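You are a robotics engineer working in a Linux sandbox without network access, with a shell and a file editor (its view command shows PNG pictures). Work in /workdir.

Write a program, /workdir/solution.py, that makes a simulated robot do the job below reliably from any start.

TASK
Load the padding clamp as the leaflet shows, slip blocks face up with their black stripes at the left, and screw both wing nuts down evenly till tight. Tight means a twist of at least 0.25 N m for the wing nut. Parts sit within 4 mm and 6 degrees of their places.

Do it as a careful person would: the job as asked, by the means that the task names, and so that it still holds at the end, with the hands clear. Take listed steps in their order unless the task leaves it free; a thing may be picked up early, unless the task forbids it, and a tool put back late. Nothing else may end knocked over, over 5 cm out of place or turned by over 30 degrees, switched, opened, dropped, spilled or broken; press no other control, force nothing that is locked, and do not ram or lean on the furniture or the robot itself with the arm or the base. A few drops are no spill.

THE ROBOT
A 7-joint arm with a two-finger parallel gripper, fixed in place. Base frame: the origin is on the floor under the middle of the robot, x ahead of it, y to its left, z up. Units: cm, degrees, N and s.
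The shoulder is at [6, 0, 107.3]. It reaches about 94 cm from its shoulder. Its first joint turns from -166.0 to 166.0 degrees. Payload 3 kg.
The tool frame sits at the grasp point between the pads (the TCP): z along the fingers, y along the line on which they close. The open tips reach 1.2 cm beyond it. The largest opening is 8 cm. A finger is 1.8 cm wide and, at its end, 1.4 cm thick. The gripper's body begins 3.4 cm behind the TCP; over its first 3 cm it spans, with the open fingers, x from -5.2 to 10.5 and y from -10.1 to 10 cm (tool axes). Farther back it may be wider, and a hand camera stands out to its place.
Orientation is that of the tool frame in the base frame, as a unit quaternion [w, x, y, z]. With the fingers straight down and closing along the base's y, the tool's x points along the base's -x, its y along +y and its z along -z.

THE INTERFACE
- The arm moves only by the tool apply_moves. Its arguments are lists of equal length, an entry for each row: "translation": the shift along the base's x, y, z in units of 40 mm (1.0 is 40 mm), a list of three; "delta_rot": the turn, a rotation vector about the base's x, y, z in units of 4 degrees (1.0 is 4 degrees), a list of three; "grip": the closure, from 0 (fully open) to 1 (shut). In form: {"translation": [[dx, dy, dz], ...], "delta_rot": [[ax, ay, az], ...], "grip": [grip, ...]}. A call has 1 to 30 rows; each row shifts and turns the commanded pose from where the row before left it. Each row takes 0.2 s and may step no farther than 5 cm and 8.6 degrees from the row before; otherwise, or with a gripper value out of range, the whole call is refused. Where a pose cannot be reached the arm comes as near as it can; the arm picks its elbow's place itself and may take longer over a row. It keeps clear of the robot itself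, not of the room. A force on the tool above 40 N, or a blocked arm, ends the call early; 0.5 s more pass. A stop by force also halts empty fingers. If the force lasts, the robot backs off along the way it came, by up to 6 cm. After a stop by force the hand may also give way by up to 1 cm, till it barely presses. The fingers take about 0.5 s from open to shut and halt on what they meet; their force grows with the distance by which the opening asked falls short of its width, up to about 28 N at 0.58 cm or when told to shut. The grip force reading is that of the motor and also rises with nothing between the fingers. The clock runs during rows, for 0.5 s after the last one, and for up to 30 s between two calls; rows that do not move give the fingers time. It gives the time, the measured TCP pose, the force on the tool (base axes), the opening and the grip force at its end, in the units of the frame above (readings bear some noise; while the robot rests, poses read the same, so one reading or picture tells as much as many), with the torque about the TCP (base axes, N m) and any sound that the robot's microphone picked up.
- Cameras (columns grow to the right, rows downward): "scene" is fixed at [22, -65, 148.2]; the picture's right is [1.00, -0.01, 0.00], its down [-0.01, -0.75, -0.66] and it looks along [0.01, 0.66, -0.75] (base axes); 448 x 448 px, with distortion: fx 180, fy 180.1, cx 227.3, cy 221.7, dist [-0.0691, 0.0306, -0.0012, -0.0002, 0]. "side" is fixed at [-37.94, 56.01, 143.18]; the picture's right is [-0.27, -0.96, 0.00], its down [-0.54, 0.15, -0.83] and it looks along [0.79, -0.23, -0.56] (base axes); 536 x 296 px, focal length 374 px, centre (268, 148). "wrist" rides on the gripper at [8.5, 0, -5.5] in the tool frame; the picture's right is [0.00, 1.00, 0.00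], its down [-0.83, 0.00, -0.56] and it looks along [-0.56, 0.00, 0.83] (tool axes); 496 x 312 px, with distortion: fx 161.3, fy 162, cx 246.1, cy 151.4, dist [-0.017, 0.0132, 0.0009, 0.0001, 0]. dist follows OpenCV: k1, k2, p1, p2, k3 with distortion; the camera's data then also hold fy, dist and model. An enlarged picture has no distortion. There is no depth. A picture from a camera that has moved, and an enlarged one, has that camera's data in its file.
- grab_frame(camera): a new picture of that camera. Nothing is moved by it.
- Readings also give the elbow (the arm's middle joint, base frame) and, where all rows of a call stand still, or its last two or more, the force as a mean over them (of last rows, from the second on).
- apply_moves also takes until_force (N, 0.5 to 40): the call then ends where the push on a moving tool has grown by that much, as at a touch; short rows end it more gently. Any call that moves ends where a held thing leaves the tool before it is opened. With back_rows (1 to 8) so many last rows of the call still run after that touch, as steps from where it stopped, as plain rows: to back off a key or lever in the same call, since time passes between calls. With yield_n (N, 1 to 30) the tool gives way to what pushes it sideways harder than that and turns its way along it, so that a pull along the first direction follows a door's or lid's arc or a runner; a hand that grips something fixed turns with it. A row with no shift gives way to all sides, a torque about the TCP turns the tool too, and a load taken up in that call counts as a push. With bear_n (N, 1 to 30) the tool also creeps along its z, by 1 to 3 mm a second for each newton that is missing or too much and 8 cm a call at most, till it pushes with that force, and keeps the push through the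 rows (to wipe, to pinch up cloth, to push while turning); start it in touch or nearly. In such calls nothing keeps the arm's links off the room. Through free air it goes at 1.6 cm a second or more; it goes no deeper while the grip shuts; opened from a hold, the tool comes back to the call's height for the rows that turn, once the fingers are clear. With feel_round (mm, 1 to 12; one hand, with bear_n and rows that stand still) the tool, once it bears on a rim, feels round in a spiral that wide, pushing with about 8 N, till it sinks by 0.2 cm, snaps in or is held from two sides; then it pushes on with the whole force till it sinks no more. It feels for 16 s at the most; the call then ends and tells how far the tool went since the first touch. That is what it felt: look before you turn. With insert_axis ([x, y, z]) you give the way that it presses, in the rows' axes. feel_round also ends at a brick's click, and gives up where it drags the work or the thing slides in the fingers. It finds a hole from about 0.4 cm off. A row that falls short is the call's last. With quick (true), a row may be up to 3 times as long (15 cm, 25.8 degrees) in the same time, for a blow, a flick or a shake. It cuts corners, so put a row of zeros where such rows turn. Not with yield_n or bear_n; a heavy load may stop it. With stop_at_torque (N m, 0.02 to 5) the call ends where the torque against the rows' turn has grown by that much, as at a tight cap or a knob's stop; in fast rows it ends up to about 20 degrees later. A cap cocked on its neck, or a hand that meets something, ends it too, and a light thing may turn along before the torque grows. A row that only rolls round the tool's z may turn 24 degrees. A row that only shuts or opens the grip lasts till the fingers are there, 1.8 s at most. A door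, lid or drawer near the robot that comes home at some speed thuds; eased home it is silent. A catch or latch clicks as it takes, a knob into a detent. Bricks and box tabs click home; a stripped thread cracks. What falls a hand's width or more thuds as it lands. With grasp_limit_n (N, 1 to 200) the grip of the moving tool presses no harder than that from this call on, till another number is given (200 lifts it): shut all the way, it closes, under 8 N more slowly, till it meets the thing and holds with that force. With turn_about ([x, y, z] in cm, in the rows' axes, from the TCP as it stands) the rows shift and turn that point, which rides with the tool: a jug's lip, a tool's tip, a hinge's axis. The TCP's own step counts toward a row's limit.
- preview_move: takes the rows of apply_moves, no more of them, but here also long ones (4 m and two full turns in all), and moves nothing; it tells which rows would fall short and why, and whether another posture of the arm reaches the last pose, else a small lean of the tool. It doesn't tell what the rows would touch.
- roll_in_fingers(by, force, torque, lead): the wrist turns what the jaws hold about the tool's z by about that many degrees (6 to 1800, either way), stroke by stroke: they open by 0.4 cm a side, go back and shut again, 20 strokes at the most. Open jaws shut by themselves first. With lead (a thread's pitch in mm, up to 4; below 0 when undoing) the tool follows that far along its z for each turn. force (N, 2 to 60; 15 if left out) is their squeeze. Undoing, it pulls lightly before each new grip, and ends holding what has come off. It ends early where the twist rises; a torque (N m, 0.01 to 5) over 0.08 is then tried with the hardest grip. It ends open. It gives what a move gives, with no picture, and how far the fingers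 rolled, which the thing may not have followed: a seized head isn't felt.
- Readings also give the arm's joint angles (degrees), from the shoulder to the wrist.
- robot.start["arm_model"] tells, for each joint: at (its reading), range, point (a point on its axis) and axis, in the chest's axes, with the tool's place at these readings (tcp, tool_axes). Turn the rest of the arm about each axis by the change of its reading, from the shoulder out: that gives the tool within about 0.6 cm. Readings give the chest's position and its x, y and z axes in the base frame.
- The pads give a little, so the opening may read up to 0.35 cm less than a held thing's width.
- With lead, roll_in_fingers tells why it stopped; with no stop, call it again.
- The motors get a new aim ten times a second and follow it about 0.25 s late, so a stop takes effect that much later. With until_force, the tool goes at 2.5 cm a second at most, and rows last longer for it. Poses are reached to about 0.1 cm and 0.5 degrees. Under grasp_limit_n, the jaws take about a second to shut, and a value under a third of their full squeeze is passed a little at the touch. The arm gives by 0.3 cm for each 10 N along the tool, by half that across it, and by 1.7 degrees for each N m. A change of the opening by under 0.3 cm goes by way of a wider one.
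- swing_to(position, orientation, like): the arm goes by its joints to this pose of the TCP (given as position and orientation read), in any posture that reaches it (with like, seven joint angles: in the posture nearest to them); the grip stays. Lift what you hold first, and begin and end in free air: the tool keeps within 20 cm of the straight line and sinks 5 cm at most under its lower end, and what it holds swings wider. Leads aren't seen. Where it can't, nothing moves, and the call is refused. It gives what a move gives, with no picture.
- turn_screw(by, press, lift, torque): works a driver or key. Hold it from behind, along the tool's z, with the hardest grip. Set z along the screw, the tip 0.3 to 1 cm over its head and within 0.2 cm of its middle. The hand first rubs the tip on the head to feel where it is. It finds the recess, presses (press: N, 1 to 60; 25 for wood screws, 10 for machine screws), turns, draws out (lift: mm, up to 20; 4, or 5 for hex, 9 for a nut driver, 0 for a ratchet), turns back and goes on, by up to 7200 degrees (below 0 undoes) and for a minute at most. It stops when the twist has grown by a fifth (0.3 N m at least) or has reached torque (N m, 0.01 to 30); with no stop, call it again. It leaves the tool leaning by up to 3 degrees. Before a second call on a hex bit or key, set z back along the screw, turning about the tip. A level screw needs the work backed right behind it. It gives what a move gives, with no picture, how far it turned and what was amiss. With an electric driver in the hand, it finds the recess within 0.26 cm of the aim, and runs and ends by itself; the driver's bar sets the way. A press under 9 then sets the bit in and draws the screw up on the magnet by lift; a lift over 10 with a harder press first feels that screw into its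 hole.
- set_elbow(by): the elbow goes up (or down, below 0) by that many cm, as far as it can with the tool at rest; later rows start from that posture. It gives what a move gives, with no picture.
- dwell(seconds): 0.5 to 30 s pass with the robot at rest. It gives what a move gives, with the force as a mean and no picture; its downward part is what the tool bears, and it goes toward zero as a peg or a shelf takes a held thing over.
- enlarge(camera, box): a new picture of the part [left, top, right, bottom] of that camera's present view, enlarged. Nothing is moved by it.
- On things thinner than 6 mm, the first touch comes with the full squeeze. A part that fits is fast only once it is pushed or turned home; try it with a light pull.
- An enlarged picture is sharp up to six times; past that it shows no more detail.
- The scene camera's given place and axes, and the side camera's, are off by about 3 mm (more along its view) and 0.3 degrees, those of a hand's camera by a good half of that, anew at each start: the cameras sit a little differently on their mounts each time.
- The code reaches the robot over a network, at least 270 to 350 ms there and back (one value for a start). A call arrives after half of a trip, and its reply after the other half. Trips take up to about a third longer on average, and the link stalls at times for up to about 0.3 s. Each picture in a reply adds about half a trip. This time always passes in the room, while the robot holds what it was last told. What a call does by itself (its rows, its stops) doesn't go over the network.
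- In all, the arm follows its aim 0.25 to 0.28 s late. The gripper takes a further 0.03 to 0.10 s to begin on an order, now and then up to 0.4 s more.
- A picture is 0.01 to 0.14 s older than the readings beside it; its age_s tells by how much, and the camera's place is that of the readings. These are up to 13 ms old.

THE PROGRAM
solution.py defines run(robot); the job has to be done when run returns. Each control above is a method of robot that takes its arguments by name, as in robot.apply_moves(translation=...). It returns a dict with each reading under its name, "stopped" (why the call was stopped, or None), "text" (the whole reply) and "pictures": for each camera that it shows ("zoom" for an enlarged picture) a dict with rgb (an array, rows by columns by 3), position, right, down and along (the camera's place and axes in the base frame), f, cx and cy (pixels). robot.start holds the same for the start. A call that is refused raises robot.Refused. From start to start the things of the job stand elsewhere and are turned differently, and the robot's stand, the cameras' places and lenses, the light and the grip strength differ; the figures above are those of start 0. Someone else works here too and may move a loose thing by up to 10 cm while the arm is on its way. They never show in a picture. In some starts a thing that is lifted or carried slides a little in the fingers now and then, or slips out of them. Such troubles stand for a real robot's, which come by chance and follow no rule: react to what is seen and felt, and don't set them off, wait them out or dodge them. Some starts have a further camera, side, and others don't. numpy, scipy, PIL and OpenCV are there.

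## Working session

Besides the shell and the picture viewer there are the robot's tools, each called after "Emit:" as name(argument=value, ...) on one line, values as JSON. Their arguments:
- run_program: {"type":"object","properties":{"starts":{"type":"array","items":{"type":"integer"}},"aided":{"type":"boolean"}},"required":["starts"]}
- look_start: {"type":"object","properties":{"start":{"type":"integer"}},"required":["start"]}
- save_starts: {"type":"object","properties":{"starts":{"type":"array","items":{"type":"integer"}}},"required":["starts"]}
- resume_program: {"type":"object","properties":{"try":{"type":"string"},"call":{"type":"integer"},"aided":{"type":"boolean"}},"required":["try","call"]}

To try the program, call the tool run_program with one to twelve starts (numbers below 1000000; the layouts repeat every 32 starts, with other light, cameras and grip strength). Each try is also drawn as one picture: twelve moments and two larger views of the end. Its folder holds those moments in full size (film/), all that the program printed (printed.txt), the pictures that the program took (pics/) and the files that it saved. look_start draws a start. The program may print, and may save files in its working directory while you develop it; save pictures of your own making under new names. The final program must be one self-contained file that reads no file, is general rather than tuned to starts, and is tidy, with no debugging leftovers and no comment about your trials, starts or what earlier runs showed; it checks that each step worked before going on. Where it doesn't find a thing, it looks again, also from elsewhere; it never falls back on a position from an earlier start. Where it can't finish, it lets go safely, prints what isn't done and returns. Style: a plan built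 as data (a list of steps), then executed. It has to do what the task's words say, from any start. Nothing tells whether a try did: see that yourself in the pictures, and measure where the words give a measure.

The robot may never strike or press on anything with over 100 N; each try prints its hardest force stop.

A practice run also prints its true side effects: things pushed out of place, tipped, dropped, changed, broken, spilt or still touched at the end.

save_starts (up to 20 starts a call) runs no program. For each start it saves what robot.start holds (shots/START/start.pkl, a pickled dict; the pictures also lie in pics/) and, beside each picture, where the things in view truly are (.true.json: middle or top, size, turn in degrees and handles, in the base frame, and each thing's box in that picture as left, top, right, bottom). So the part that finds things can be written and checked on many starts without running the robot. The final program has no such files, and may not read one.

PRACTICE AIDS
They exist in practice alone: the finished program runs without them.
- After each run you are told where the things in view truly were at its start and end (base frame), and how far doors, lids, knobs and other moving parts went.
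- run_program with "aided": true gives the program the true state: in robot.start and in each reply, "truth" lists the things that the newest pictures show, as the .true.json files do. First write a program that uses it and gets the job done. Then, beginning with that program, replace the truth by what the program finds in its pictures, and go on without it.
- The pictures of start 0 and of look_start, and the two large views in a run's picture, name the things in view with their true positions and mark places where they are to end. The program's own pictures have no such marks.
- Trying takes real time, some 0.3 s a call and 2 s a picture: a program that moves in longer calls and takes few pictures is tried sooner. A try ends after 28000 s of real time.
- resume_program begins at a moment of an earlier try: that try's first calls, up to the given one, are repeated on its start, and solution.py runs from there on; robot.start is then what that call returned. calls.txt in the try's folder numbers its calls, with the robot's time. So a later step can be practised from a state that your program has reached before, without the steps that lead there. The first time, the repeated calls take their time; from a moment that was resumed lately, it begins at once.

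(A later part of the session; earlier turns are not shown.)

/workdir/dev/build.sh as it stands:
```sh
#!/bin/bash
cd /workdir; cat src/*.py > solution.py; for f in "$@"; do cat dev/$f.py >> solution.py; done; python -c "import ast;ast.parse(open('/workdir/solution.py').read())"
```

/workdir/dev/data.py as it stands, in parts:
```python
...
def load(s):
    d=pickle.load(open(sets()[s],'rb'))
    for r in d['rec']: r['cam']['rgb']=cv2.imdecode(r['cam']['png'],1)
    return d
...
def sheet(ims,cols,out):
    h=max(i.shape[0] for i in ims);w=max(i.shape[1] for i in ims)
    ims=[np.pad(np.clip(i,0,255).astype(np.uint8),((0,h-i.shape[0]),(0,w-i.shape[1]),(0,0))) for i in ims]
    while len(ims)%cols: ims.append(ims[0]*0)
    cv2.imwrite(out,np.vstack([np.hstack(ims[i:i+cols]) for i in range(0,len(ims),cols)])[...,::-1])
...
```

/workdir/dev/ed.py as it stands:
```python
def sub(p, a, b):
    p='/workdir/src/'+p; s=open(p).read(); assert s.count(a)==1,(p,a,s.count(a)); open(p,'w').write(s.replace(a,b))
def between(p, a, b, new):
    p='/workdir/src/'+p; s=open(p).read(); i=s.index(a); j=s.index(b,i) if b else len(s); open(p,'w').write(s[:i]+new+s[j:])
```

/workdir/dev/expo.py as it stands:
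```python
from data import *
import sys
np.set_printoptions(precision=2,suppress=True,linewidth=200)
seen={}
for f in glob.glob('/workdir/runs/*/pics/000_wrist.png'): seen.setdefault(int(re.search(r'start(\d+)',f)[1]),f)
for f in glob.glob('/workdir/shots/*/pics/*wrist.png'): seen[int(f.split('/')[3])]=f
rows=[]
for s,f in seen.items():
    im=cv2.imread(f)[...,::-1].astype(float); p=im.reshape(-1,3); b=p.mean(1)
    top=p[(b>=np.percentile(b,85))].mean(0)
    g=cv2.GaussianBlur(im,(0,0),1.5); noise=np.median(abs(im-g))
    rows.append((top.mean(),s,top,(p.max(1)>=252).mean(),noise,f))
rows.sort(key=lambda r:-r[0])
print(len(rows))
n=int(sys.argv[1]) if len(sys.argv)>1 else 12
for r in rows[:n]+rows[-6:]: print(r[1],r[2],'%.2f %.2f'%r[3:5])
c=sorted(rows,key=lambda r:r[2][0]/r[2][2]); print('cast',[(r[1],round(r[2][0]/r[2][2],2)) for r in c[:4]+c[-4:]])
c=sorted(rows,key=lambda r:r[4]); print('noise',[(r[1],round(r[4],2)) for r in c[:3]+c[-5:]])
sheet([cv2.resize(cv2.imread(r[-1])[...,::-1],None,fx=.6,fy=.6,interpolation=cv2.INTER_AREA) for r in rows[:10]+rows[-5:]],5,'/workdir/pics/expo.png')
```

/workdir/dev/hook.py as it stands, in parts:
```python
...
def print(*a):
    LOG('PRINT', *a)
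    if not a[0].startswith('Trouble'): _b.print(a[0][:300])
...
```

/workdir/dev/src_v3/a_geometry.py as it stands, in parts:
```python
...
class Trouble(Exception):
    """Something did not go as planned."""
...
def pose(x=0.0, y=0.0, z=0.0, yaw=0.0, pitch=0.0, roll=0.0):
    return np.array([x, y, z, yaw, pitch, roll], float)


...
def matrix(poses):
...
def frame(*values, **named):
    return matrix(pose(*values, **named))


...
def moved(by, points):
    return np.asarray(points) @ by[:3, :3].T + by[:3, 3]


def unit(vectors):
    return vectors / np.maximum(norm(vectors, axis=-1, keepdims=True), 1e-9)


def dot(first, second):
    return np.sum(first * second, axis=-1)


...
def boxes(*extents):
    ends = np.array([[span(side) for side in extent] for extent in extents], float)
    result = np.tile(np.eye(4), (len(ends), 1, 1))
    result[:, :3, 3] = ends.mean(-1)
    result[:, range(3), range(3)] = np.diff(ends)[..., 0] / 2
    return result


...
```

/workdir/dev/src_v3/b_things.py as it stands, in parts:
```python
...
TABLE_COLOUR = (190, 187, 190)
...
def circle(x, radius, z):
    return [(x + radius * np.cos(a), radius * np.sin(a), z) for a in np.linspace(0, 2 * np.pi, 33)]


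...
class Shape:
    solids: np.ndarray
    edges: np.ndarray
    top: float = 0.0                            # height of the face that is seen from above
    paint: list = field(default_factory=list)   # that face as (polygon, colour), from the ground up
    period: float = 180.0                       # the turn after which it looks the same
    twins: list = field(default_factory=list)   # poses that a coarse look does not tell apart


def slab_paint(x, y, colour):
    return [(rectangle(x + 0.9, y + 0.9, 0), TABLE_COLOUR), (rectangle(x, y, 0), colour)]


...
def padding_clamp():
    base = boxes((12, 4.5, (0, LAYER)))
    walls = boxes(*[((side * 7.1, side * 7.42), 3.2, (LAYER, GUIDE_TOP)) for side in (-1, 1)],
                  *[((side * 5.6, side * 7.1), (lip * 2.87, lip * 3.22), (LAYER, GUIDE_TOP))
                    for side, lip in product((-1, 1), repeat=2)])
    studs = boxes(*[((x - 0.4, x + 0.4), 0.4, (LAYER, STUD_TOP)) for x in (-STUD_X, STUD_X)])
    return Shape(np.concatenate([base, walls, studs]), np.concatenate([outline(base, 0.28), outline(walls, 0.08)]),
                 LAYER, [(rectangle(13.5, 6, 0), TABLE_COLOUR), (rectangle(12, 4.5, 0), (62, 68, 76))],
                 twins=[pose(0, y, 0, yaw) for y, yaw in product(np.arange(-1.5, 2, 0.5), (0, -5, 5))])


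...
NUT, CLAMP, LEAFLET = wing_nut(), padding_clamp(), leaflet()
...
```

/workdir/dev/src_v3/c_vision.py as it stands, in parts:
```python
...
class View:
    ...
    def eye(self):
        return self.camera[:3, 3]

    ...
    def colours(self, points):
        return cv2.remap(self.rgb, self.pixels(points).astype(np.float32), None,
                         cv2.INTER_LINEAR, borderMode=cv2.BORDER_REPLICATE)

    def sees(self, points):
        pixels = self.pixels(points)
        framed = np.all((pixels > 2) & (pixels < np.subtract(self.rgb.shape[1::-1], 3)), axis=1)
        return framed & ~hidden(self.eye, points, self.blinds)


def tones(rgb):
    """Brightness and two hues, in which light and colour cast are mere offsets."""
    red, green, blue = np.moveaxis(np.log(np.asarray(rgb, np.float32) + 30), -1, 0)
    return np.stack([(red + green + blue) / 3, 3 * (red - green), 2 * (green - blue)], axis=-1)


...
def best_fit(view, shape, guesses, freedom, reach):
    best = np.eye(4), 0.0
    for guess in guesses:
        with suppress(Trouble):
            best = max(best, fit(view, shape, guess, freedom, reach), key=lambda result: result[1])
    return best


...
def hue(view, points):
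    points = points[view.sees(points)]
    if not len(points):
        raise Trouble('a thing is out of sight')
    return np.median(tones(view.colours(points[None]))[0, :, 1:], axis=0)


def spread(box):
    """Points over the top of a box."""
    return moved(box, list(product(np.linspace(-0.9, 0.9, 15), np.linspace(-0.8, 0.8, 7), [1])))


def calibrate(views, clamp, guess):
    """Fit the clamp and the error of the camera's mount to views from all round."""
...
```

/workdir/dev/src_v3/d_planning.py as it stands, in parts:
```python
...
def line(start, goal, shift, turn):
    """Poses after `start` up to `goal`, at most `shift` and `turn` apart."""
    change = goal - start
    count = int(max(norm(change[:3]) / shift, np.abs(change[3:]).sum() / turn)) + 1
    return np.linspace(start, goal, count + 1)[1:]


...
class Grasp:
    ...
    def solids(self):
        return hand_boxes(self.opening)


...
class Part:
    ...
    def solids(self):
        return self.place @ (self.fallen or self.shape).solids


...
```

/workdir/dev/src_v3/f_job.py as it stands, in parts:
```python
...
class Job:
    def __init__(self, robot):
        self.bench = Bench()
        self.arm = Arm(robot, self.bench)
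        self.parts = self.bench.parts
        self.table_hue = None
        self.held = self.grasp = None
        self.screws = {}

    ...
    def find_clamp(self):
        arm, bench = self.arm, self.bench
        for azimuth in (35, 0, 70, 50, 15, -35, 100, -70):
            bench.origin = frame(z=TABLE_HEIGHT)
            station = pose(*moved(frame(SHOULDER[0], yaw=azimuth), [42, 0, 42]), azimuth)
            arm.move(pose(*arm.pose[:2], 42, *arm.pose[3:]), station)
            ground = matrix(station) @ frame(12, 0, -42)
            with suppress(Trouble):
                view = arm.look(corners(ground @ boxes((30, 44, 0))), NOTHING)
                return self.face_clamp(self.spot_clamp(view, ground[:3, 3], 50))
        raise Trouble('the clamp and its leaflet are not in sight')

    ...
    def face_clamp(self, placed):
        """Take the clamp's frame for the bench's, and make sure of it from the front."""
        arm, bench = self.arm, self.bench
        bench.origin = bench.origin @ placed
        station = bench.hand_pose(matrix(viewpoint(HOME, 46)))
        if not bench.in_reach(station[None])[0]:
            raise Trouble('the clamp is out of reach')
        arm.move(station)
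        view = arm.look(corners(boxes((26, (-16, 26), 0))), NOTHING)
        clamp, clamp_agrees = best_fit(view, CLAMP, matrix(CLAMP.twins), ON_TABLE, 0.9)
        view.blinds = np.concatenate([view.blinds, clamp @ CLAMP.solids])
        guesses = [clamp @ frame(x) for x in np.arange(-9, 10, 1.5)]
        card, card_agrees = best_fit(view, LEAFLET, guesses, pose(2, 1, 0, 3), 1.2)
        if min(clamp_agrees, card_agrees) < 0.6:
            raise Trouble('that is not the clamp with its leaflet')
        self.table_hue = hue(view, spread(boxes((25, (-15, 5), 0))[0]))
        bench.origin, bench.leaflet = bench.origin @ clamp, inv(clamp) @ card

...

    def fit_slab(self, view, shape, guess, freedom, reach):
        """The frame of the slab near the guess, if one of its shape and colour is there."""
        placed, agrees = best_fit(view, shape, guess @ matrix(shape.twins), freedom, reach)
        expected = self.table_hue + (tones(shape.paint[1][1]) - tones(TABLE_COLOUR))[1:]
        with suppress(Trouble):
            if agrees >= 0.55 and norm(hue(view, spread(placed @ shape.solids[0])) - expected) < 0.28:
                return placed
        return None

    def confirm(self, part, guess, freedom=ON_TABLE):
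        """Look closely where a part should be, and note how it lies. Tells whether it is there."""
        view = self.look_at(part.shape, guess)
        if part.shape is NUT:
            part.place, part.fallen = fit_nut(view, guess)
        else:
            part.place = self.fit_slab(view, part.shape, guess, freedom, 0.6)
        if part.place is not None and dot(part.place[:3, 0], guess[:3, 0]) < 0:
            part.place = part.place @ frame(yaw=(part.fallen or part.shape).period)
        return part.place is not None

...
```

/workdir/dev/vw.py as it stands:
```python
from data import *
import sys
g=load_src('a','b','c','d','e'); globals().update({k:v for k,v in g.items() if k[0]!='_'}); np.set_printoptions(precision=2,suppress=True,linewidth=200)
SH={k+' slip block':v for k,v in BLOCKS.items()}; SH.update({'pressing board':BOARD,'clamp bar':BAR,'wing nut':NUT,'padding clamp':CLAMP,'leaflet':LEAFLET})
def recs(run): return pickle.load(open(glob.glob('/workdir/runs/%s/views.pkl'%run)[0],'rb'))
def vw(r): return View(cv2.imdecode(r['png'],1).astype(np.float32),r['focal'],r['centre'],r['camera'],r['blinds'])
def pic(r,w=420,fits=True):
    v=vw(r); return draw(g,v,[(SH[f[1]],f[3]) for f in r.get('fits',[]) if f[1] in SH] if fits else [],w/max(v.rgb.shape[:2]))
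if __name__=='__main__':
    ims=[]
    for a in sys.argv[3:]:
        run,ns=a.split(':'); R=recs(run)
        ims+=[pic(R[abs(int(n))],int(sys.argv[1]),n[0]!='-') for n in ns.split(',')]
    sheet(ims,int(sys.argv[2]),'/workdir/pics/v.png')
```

```bash
cd /workdir/dev && python expo.py 14; cat spy.py hook.py
```

```text
317
70273 [254.72 254.7  254.49] 0.24 1.92
224 [254.49 253.98 253.84] 0.17 1.15
26 [254.71 253.92 252.55] 0.20 1.64
249 [252.56 251.32 248.32] 0.13 1.85
27674 [253.93 252.85 244.58] 0.15 1.12
325 [246.73 252.33 248.17] 0.13 1.39
356 [242.69 252.28 250.98] 0.12 0.98
227 [250.48 245.63 247.92] 0.12 1.36
0 [250.95 250.06 240.32] 0.12 1.40
313 [241.39 244.61 250.77] 0.11 1.30
79 [248.73 246.18 237.08] 0.10 1.36
71298 [248.36 245.21 238.08] 0.08 1.37
234 [247.46 245.56 237.04] 0.08 1.35
319 [251.31 243.85 233.6 ] 0.10 1.09
200009 [163.78 164.48 167.22] 0.00 1.34
298 [174.03 162.08 145.18] 0.00 1.26
260 [167.42 161.32 152.41] 0.00 1.14
204 [167.44 158.87 146.98] 0.00 0.96
77 [164.95 157.69 147.33] 0.00 1.10
350 [157.85 156.09 150.22] 0.00 0.87
cast [(259, np.float64(0.84)), (200005, np.float64(0.91)), (62073, np.float64(0.93)), (367, np.float64(0.93)), (236, np.float64(1.22)), (268, np.float64(1.23)), (324, np.float64(1.25)), (237, np.float64(1.29))]
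noise [(253, np.float64(0.82)), (320, np.float64(0.83)), (218, np.float64(0.84)), (70, np.float64(1.85)), (249, np.float64(1.85)), (30749, np.float64(1.86)), (70273, np.float64(1.92)), (245, np.float64(1.96))]


# ================================================================ development only
import pickle as _pickle, time as _time, traceback as _tb
np.set_printoptions(precision=2, suppress=True, linewidth=220)
import builtins as _b
def LOG(*x):
    with open('log.txt', 'a') as f: _b.print(*x, file=f)
class Spy:
    def __init__(s, r):
        s.r = r; s.start = r.start; s.Refused = r.Refused; s.n = 0; s.truth = list(r.start.get('truth', [])); s.all = list(s.truth); s.t = 0
    def __getattr__(s, name):
        f = getattr(s.r, name)
        def call(**k):
            l = f(**k); s.n += 1; s.t = l.get('time_s', s.t)
            if name in ('enlarge', 'grab_frame') and 'truth' in l: s.truth = list(l['truth']); s.all += s.truth
            odd = {a: b for a, b in l.items() if 'heard' in a or 'reach' in a}
            if l.get('stopped') or odd: LOG('   #%d' % s.n, (l.get('stopped') or '')[:70], odd or '', l.get('wrist_force'))
            return l
        return call
def true_frames(truth, bench, name):
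    return [(inv(bench.origin) @ frame(*t['centre'], t['yaw']), t.get('tilt', 0)) for t in truth if t['name'].endswith(name)]

# ---- hooks
_run = run; _J = {}; _REC = []
_NAMES = {id(v): k + ' slip block' for k, v in BLOCKS.items()}; _NAMES.update({id(BOARD): 'pressing board', id(BAR): 'clamp bar', id(NUT): 'wing nut', id(CLAMP): 'padding clamp', id(LEAFLET): 'leaflet'}); _NAMES.update({id(s): 'nut' for s in FALLEN_NUTS})
_best_fit = best_fit
def _err(shape, placed):
    j = _J['job']; name = _NAMES.get(id(shape), 'padding clamp'); h = corners(shape.solids)[:, 2].max() / 2; c = placed @ frame(z=h)
    F = true_frames(j.arm.robot.truth, j.bench, name)
    if not F: return ''
    T, tilt = min(F, key=lambda f: norm((f[0] - c)[:3, 3]))
    return 'err %s %.1f tilt %s' % ((c - T)[:3, 3], wrap(pose_of(c)[3] - pose_of(T)[3], 0, shape.period), tilt)
def best_fit(view, shape, guesses, freedom, reach):
    placed, q = _best_fit(view, shape, guesses, freedom, reach)
    who = [f.name for f in _tb.extract_stack() if f.name not in ('w', 'best_fit', '<listcomp>')][-2:]
    LOG('  fit', '/'.join(who), 'v%d' % getattr(view, 'n', len(_REC) - 1), _NAMES.get(id(shape), 'padding clamp'), 'q %.2f' % q, pose_of(placed), 'd', pose_of(inv(guesses[0]) @ placed) if len(guesses) else 0, _err(shape, placed))
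    _REC[getattr(view, 'n', -1)].setdefault('fits', []).append((who, _NAMES.get(id(shape), 'padding clamp'), np.array(guesses), placed, q))
    return placed, q
_look = Arm.look
def _look2(self, *a):
    v = _look(self, *a); v.n = len(_REC)
    _REC.append(dict(png=cv2.imencode('.png', v.rgb.astype(np.uint8))[1], focal=v.focal, centre=v.centre, camera=v.camera, blinds=v.blinds, truth=self.robot.truth, origin=self.bench.origin, hand=self.hand, call=self.robot.n))
    return v
Arm.look = _look2
def _wrap(cls, name, show=None):
    f = getattr(cls, name)
    def w(self, *a, **k):
        j = _J['job']; r = j.arm.robot
        try: out = f(self, *a, **k)
        except Trouble as e:
            LOG('!', name, '#%d' % r.n, e); raise
        LOG(name, '#%d t%.0f' % (r.n, r.t), j.arm.pose, 'w', j.arm.width, 'j3', j.arm.reading['joint angles'][2], show(self, out, *a) if show else ''); return out
    setattr(cls, name, w)
_wrap(Bench, 'choose_grasp', lambda s, o, p: '%s %s w%.1f c%.1f %s' % (p.name, pose_of(o[0].hand), o[0].width, o[0].cost, o[1]))
for _n in ('pick', 'insert', 'put_down', 'recover'): _wrap(Job, _n, lambda s, *a: (s.arm.reading['wrist_force'], s.arm.reading['finger_force']))
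_wrap(Job, 'stroke', lambda s, o, c: '%s turned %.0f drag %.2f %s' % (c.nut.name, c.turned, c.drag, c.tight))
_wrap(Job, 'pull_up', lambda s, o, c: (s.arm.reading['ft_torque'][2], o))
_wrap(Arm, 'lower', lambda s, o, *a: o)
_init = Job.__init__
def _init2(self, robot): _J['job'] = self; _init(self, robot)
Job.__init__ = _init2
def run(robot):
    r = Spy(robot); t0 = _time.process_time()
    try: _run(r)
    except Exception: LOG(_tb.format_exc()); print('CRASH', _tb.format_exc()[-300:])
    LOG('end', r.n, r.t, 'cpu %.0f' % (_time.process_time() - t0)); _pickle.dump(_REC, open('views.pkl', 'wb'))
def print(*a):
    LOG('PRINT', *a)
    if not a[0].startswith('Trouble'): _b.print(a[0][:300])
_SNAP = {}
_attempt = attempt
def _snap(job):
    b = job.bench
    _SNAP[job.arm.robot.n] = _pickle.dumps(dict(bench={k: v for k, v in vars(b).items() if k != 'parts'}, mount=job.arm.mount, hue=job.table_hue,
        parts={n: (p.place, p.seated) for n, p in job.parts.items()}, screws={n: {k: v for k, v in vars(s).items() if k != 'nut'} for n, s in job.screws.items()}))
    _pickle.dump(_SNAP, open('snap.pkl', 'wb'))
def attempt(job, *a):
    _snap(job); return _attempt(job, *a)
def restore(robot, blob):
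    d = _pickle.loads(blob); robot.start = {**robot.start, **robot.grab_frame(camera='wrist')}
    job = Job(robot); vars(job.bench).update(d['bench']); job.arm.mount = d['mount']; job.table_hue = d['hue']
    for n, (pl, s) in d['parts'].items(): job.parts[n].place, job.parts[n].seated = pl, s
    for n, s in d['screws'].items(): job.screws[n] = Screw(job.parts[n], **s)
    return job
```

```bash
cd /workdir/dev && cat par.py; nproc; cat > t38.py <<'EOF'
from vw import *
from multiprocessing import Pool
FACES=[np.eye(4),*[frame(yaw=y)@frame(roll=90) for y in (0,90,180,270)]]
def one(d):
    R=pickle.load(open(d,'rb')); out=[]
    th=None
    for n,r in enumerate(R):
        for who,name,gs,placed,q in r.get('fits',[]):
            if 'face_clamp' in who and name=='padding clamp':
                v=vw(r); v.blinds=np.concatenate([v.blinds,CLAMP.solids]); th=hue(v,spread(boxes((25,(-15,5),0))[0])); ch=hue(replace(v,blinds=CLAMP.solids[1:]),spread(placed@CLAMP.solids[0]))
                out.append((d,n,'table',0,0,th,ch))
            if 'confirm' in who and name in list(SH)[:6] and q>.7 and th is not None:
                v=vw(r); box=placed@SH[name].solids[0]
                for k,F in enumerate(FACES):
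                    B=box@F; nrm=unit(B[:3,2]); c=moved(B,[0,0,1]); cos=dot(nrm,unit(v.eye-c))
                    P=spread(B@np.diag([1,.6,1,1]))
                    if cos>.05 and v.sees(P).mean()>.3:
                        out.append((d,n,name,k,cos,hue(v,P)-th,np.median(v.colours(P[v.sees(P)][None])[0],axis=0),placed[2,3],norm(v.eye-c)))
    return out
if __name__=='__main__':
    ds=sorted(glob.glob('/workdir/runs/04[0-6]*/views.pkl'))+glob.glob('/workdir/runs/056*/views.pkl')
    res=sum(Pool(4).map(one,ds),[]); pickle.dump(res,open('hues.pkl','wb')); print(len(ds),len(res))
EOF
python t38.py; cat > t39.py <<'EOF'
from vw import *
res=pickle.load(open('hues.pkl','rb'))
T=np.array([np.r_[r[5],r[6]] for r in res if r[2]=='table']); print(T.mean(0),T.std(0),(T[:,2:]-T[:,:2]).std(0))
ims=[]
col={'y':(220,200,0),'pi':(255,0,200),'w':(0,0,0),'g':(0,180,0),'pr':(255,128,0),'c':(120,60,20)}
for sel in (lambda r:r[3]==0, lambda r:r[3]>0 and r[4]<.15, lambda r:r[3]>0 and r[4]>=.15):
    im=np.full((500,600,3),255,np.uint8); cv2.line(im,(250,0),(250,500),(200,200,200)); cv2.line(im,(0,375),(600,375),(200,200,200))
    for r in res:
        if r[2]!='table' and sel(r):
            c=[v for k,v in col.items() if r[2].startswith(k)][0]; cv2.circle(im,(int(250+250*r[5][0]),int(375-250*r[5][1])),2 if r[7]<1 else 1,c,-1)
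    for n in list(SH)[:6]:
        e=(tones(SH[n].paint[1][1])-tones(TABLE_COLOUR))[1:]; cv2.circle(im,(int(250+250*e[0]),int(375-250*e[1])),70,(0,0,255))
    ims.append(im)
sheet(ims,3,'/workdir/pics/hues.png')
EOF
python t39.py
```

```text
_SEED, _COUNT = 2, 12
2
29 917
[ 0.03 -0.02 -0.09 -0.05] [0.07 0.07 0.07 0.06] [0.01 0.  ]
```

View /workdir/pics/hues.png

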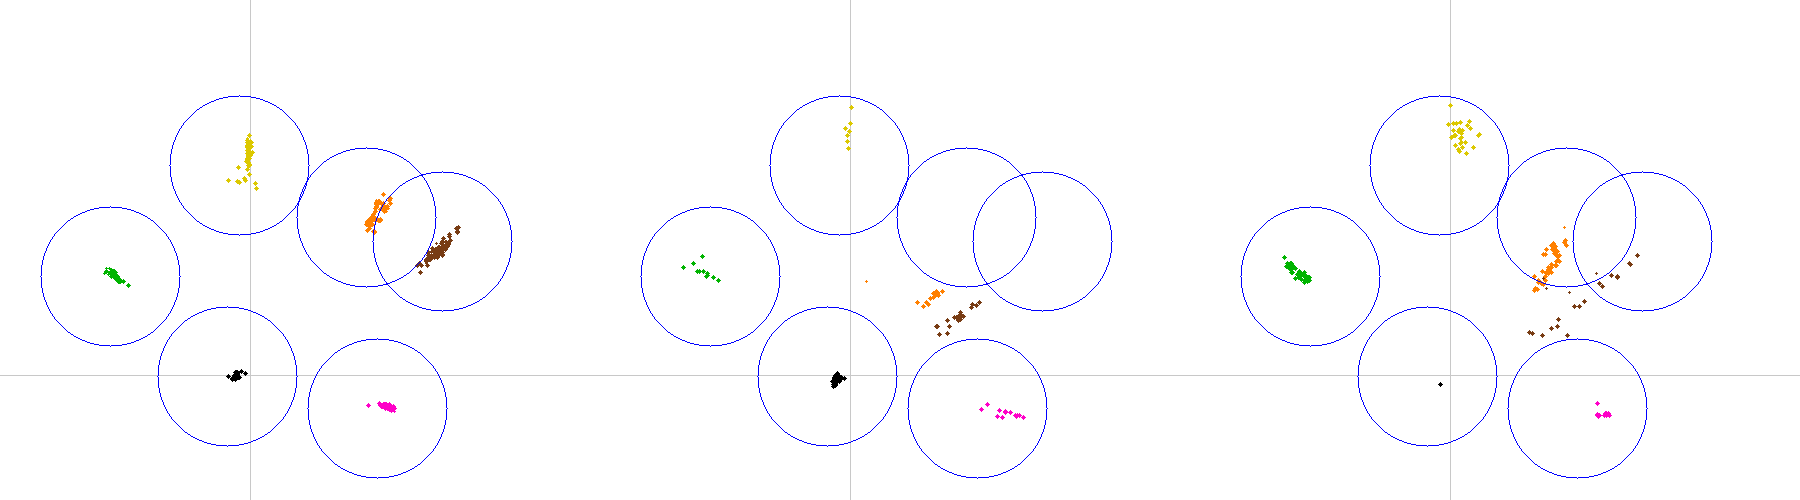

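```bash
cd /workdir/dev && cat > e.py <<'EOF'
from ed import *
between('c_vision.py','def hue(view, points):','def calibrate(','''def colour_of(view, box):
    """The colour of a box's top or, where that is overexposed, of a side; None if no face shows it."""
    for face in box @ matrix([pose(), *(pose(yaw=yaw, roll=90) for yaw in range(0, 360, 90))]):
        points = moved(face, list(product(np.linspace(-0.9, 0.9, 21), np.linspace(-0.5, 0.5, 7), [1])))
        sight, seen = view.eye - points.mean(0), view.sees(points)
        pixels_across = 2 * norm(face[:3, 1]) * view.focal * dot(unit(face[:3, 2]), sight) / dot(sight, sight)
        if pixels_across > 3 and seen.mean() > 0.1:
            colour = np.median(view.colours(points[None, seen])[0], axis=0)
            if colour.max() < 252:
                return colour
    return None


def hue_gap(colour, expected):
    return norm(tones(colour) - tones(expected * colour.mean() / expected.mean()))


''')
EOF
python e.py; cat > t38.py <<'EOF'
from vw import *
from multiprocessing import Pool
def one(d):
    R=pickle.load(open(d,'rb')); out=[]
    for level in (None,250,290,330):
      ch=None
      for n,r in enumerate(R):
        for who,name,gs,placed,q in r.get('fits',[]):
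            if 'face_clamp' in who and name=='padding clamp':
                v=vw(r); tc=colour_of(replace(v,blinds=CLAMP.solids,rgb=v.rgb/2),boxes((25,(-22,12),(-1,0)))[0])*2
                gain=level/tc.mean() if level else 1
                ch=colour_of(replace(v,rgb=np.minimum(v.rgb*gain,255),blinds=placed@CLAMP.solids),placed@CLAMP.solids[0])
                out.append((level,d,n,'table',tc,ch))
            if 'confirm' in who and name in list(SH)[:6] and q>.7 and ch is not None:
                v=vw(r); v.rgb=np.minimum(v.rgb*gain,255)
                out.append((level,d,n,name,colour_of(v,placed@SH[name].solids[0]),ch,placed[2,3],v.eye[2]))
    return out
if __name__=='__main__':
    ds=sorted(glob.glob('/workdir/runs/04[0-6]*/views.pkl'))+glob.glob('/workdir/runs/056*/views.pkl')+glob.glob('/workdir/runs/03[4-9]*/views.pkl')
    res=sum(Pool(2).map(one,ds),[]); pickle.dump(res,open('hues.pkl','wb')); print(len(ds),len(res))
EOF
python t38.py; cat > t39.py <<'EOF'
from vw import *
res=pickle.load(open('hues.pkl','rb'))
T=np.array([r[5]/r[4]*TABLE_COLOUR for r in res if r[3]=='table' and r[0] is None]); CC=T.mean(0); print(CC,T.std(0),(T/T.mean(1,keepdims=True)).std(0))
names=list(SH)[:6]
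for level in (None,250,290,330):
    for n in names:
        rs=[r for r in res if r[0]==level and r[3]==n]; ok=[r for r in rs if r[4] is not None]
        G=np.array([[hue_gap(r[4],r[5]/CC*SH[m].paint[1][1]) for m in names] for r in ok]); i=names.index(n)
        print(level,n[:8],len(rs),len(ok),'far',sum(r[7]>38 for r in rs),sum(r[7]>38 for r in ok),'own',np.percentile(G[:,i],[50,95,100]),'others min',G.min(0))
        if level is None:
            c=np.median([r[4]/r[5]*CC for r in ok],axis=0); print('     ',c*np.mean(SH[n].paint[1][1])/c.mean(),SH[n].paint[1][1])
EOF
python t39.py
```

```text
47 3828
[ 94.47  98.66 105.27] [2.6  2.87 4.09] [0.01 0.01 0.01]
None yellow s 135 135 far 46 46 own [0.07 0.14 0.31] others min [0.01 0.99 0.75 0.62 0.45 0.8 ]
      [225.71 223.23 133.07] (222, 222, 138)
None pink sli 160 160 far 64 64 own [0.06 0.14 1.14] others min [0.06 0.02 0.59 0.69 0.52 0.75]
      [197.69 157.47 175.84] (197, 159, 175)
None white sl 146 137 far 67 58 own [0.05 0.08 0.67] others min [0.83 0.04 0.02 0.63 0.81 0.83]
      [205.94 206.19 214.86] (205, 209, 213)
None green sl 149 149 far 70 70 own [0.04 0.08 0.71] others min [0.64 0.58 0.04 0.01 0.91 1.18]
      [160.76 197.28 161.96] (162, 198, 160)
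None pressing 153 153 far 72 72 own [0.08 0.13 1.07] others min [0.5  0.66 0.59 0.03 0.01 0.22]
      [175.22 141.88  98.9 ] (175, 143, 98)
None clamp ba 175 175 far 76 76 own [0.07 0.13 0.27] others min [0.73 0.5  0.82 1.13 0.27 0.  ]
      [120.53  85.45  62.02] (122, 86, 60)
250 yellow s 135 63 far 46 46 own [0.24 0.33 0.34] others min [0.04 1.13 0.88 0.73 0.51 0.84]
250 pink sli 160 75 far 64 23 own [0.1  0.27 0.31] others min [1.14 0.02 0.62 1.21 0.8  0.76]
250 white sl 146 36 far 67 1 own [0.07 0.1  0.11] others min [0.8  0.54 0.03 0.64 0.82 1.08]
250 green sl 149 92 far 70 69 own [0.15 0.19 0.22] others min [0.65 1.12 0.59 0.02 1.03 1.36]
250 pressing 153 121 far 72 72 own [0.09 0.29 0.33] others min [0.46 0.47 0.56 0.87 0.01 0.24]
250 clamp ba 175 175 far 76 76 own [0.08 0.14 0.29] others min [0.82 0.53 0.86 1.24 0.31 0.  ]
290 yellow s 135 48 far 46 46 own [0.25 0.34 0.35] others min [0.15 1.17 0.98 0.81 0.52 0.86]
290 pink sli 160 29 far 64 22 own [0.21 0.29 0.32] others min [1.18 0.06 0.64 1.25 0.83 0.78]
290 white sl 146 16 far 67 0 own [0.08 0.15 0.16] others min [0.77 0.55 0.03 0.62 0.77 1.05]
290 green sl 149 69 far 70 69 own [0.17 0.2  0.23] others min [0.67 1.16 0.62 0.07 1.06 1.41]
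290 pressing 153 87 far 72 71 own [0.12 0.34 0.37] others min [0.48 0.45 0.53 0.88 0.02 0.25]
290 clamp ba 175 174 far 76 76 own [0.09 0.14 0.29] others min [0.85 0.54 0.88 1.27 0.31 0.  ]
330 yellow s 135 47 far 46 46 own [0.26 0.33 0.36] others min [0.16 1.2  1.   0.83 0.54 0.88]
330 pink sli 160 22 far 64 22 own [0.25 0.29 0.33] others min [1.21 0.16 0.76 1.32 0.85 0.8 ]
330 white sl 146 8 far 67 0 own [0.07 0.09 0.09] others min [0.87 0.56 0.04 0.67 0.88 1.14]
330 green sl 149 69 far 70 69 own [0.17 0.2  0.23] others min [0.69 1.19 0.63 0.07 1.09 1.44]
330 pressing 153 77 far 72 71 own [0.12 0.34 0.38] others min [0.49 0.46 0.54 0.9  0.03 0.27]
330 clamp ba 175 151 far 76 57 own [0.08 0.15 0.33] others min [0.75 0.42 0.71 1.08 0.32 0.  ]
```

```bash
cd /workdir/dev && cat > e.py <<'EOF'
from ed import *
between('c_vision.py','def colour_of(view, box):','def calibrate(','''def hue(view, box):
    """The hue of a box's top; None if that is not well in sight, or is overexposed."""
    points = moved(box, list(product(np.linspace(-0.9, 0.9, 21), np.linspace(-0.5, 0.5, 7), [1])))
    sight, seen = view.eye - points.mean(0), view.sees(points)
    pixels_across = 2 * norm(box[:3, 1]) * view.focal * dot(unit(box[:3, 2]), sight) / dot(sight, sight)
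    if pixels_across < 3 or seen.mean() < 0.1:
        return None
    colour = np.median(view.colours(points[None, seen])[0], axis=0)
    return tones(colour)[1:] if colour.max() < 252 else None


def has_hue(view, box, expected, in_doubt):
    """Whether the box's top or, failing that, one of its sides shows the hue."""
    sides = [(box @ frame(yaw=yaw, roll=90), 0.44) for yaw in range(0, 360, 90)]
    for face, tolerance in [(box, 0.28), *sides]:
        if (seen := hue(view, face)) is not None:
            return norm(seen - expected) < tolerance
    return in_doubt


''')
sub('b_things.py','(62, 68, 76)','(65, 68, 72)')
sub('b_things.py','''    twins: list = field(default_factory=list)   # poses that a coarse look does not tell apart
''','''    twins: list = field(default_factory=list)   # poses that a coarse look does not tell apart

    @property
    def hue(self):
        return tones(self.paint[1][1])[1:]
''')
sub('f_job.py','self.table_hue = None','self.colour_cast = None')
sub('f_job.py','''        if min(clamp_agrees, card_agrees) < 0.6:
            raise Trouble('that is not the clamp with its leaflet')
        self.table_hue = hue(view, spread(boxes((25, (-15, 5), 0))[0]))
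''','''        steel = hue(view, clamp @ CLAMP.solids[0])
        if min(clamp_agrees, card_agrees) < 0.6 or steel is None:
            raise Trouble('that is not the clamp with its leaflet')
        self.colour_cast = steel - CLAMP.hue
''')
between('f_job.py','    def fit_slab(','    def confirm(','''    def fit_slab(self, view, shape, guess, freedom, reach, in_doubt=True):
        """The frame of the slab near the guess, if one of its shape and colour is there."""
        placed, agrees = best_fit(view, shape, guess @ matrix(shape.twins), freedom, reach)
        if agrees >= 0.55 and has_hue(view, placed @ shape.solids[0], shape.hue + self.colour_cast, in_doubt):
            return placed
        return None

''')
sub('f_job.py','guess, freedom, 0.6)\n        if part.place is not None and dot','guess, freedom, 0.6, in_doubt=part.place is not None)\n        if part.place is not None and dot')
EOF
python e.py; sed -i 's/table_hue/colour_cast/g' hook.py; grep -n "spread\|table_hue" ../src/*.py
cat > t40.py <<'EOF'
from vw import *
from multiprocessing import Pool
names=list(SH)[:6]
def one(d):
    R=pickle.load(open(d,'rb')); out=[]
    for level in (None,250,290):
      ch=None
      for n,r in enumerate(R):
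        for who,name,gs,placed,q in r.get('fits',[]):
            if 'face_clamp' in who and name=='padding clamp':
                v=vw(r); P=np.array([(x,y,0.) for x in range(-22,23,2) for y in (-12,-9,-6,-3,0)]); tc=np.median(v.colours(P[None])[0],axis=0)
                gain=level/tc.mean() if level else 1
                ch=hue(replace(v,rgb=np.minimum(v.rgb*gain,255),blinds=placed@CLAMP.solids),placed@CLAMP.solids[0])-CLAMP.hue
            if 'confirm' in who and name in names and q>.55 and ch is not None:
                v=vw(r); box=placed@SH[name].solids[0]; h=hue(replace(v,rgb=v.rgb*.95),box)
                v.rgb=np.minimum(v.rgb*gain,255)
                out.append((level,d,n,name,None if h is None else h-ch-SH[name].hue,[has_hue(v,box,SH[m].hue+ch,None) for m in names],placed[2,3],v.eye[2]))
    return out
if __name__=='__main__':
    ds=sorted(glob.glob('/workdir/runs/04[0-6]*/views.pkl'))+glob.glob('/workdir/runs/056*/views.pkl')+glob.glob('/workdir/runs/03[4-9]*/views.pkl')
    res=sum(Pool(2).map(one,ds),[])
    print([r[1:4] for r in res if r[4] is None])
    for level in (None,250,290):
        for i,n in enumerate(names):
            rs=[r for r in res if r[0]==level and r[3]==n and r[4] is not None and norm(r[4])<.45]; H=np.array([r[4] for r in rs])
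            print(level,n[:8],len(rs),H.mean(0),norm(H,axis=1).max().round(2),'unknown',sum(r[5][i] is None for r in rs),'as',[sum(bool(r[5][k]) for r in rs) for k in range(6)],'rejected',[(r[1].split('/')[3],r[2]) for r in rs if r[5][i] is not None and not r[5][i]])
EOF
python t40.py
```

```text
[]
None yellow s 135 [0.03 0.03] 0.15 unknown 0 as [135, 0, 0, 0, 0, 0] rejected []
None pink sli 156 [ 0.03 -0.01] 0.09 unknown 0 as [0, 156, 0, 0, 0, 0] rejected []
None white sl 143 [ 0.03 -0.02] 0.07 unknown 9 as [0, 0, 134, 0, 0, 0] rejected []
None green sl 146 [ 0.01 -0.02] 0.08 unknown 0 as [0, 0, 0, 146, 0, 0] rejected []
None pressing 151 [ 0.03 -0.02] 0.12 unknown 0 as [0, 0, 0, 0, 151, 60] rejected []
None clamp ba 190 [-0.04 -0.07] 0.21 unknown 0 as [0, 0, 0, 0, 14, 190] rejected []
250 yellow s 135 [0.04 0.04] 0.14 unknown 84 as [51, 0, 0, 0, 0, 0] rejected []
250 pink sli 156 [ 0.05 -0.01] 0.11 unknown 123 as [0, 33, 0, 0, 0, 0] rejected []
250 white sl 143 [ 0.04 -0.01] 0.09 unknown 125 as [0, 0, 18, 0, 0, 0] rejected []
250 green sl 146 [ 0.02 -0.01] 0.08 unknown 73 as [0, 0, 0, 73, 0, 0] rejected []
250 pressing 151 [ 0.04 -0.01] 0.13 unknown 57 as [0, 0, 0, 0, 94, 86] rejected []
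250 clamp ba 190 [-0.03 -0.06] 0.19 unknown 1 as [0, 0, 0, 0, 0, 189] rejected []
290 yellow s 135 [0.04 0.04] 0.14 unknown 88 as [47, 0, 0, 0, 0, 0] rejected []
290 pink sli 156 [ 0.05 -0.  ] 0.12 unknown 134 as [0, 22, 0, 0, 0, 0] rejected []
290 white sl 143 [ 0.04 -0.01] 0.1 unknown 135 as [0, 0, 8, 0, 0, 0] rejected []
290 green sl 146 [ 0.02 -0.01] 0.09 unknown 77 as [0, 0, 0, 69, 0, 0] rejected []
290 pressing 151 [ 0.04 -0.01] 0.14 unknown 74 as [0, 0, 0, 0, 77, 75] rejected []
290 clamp ba 190 [-0.02 -0.06] 0.19 unknown 33 as [0, 1, 1, 0, 3, 153] rejected [('041_start84', 62), ('039_start69', 41), ('039_start69', 75), ('039_start78', 49)]
```

```bash
cd /workdir && dev/build.sh spy hook && cat dev/tr.sh dev/lg.sh
```

```text
#!/bin/bash
for d in /workdir/runs/$1_*; do echo "${d##*start}: $(grep -E 'PRINT Trouble|heard|out of reach|^! recover' $d/log.txt | sed -e 's/PRINT Trouble: //; s/stopped in row [0-9]*: //; s/ slip block//; s/; the commanded pose is//' | cut -c1-90 | uniq -c | tr -s ' ' | tr '\n' ';')"; done
#!/bin/bash
# lg.sh rundir [grep pattern]
grep -v -e recognise -e candidates -e '^   #.*as was ask' -e '^lower' -e '^recover' /workdir/runs/$1/log.txt | grep -E "${2:-.}" | tr -s ' ' | sed -e 's/\[ /[/g; s/ \]/]/g; s/-0\. /0 /g; s/\. / /g; s/-0\.\]/0]/g; s/\.\]/]/g; s/ 0 0\]/]/g; s/ slip block//; s/; the commanded.*one//; s/ fit //; s/\/confirm//; s/insert\/gauge_hold/gauge/; s/^choose_grasp.*j3 [-0-9.]* /G /; s/stopped in row//' | cut -c1-170
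```

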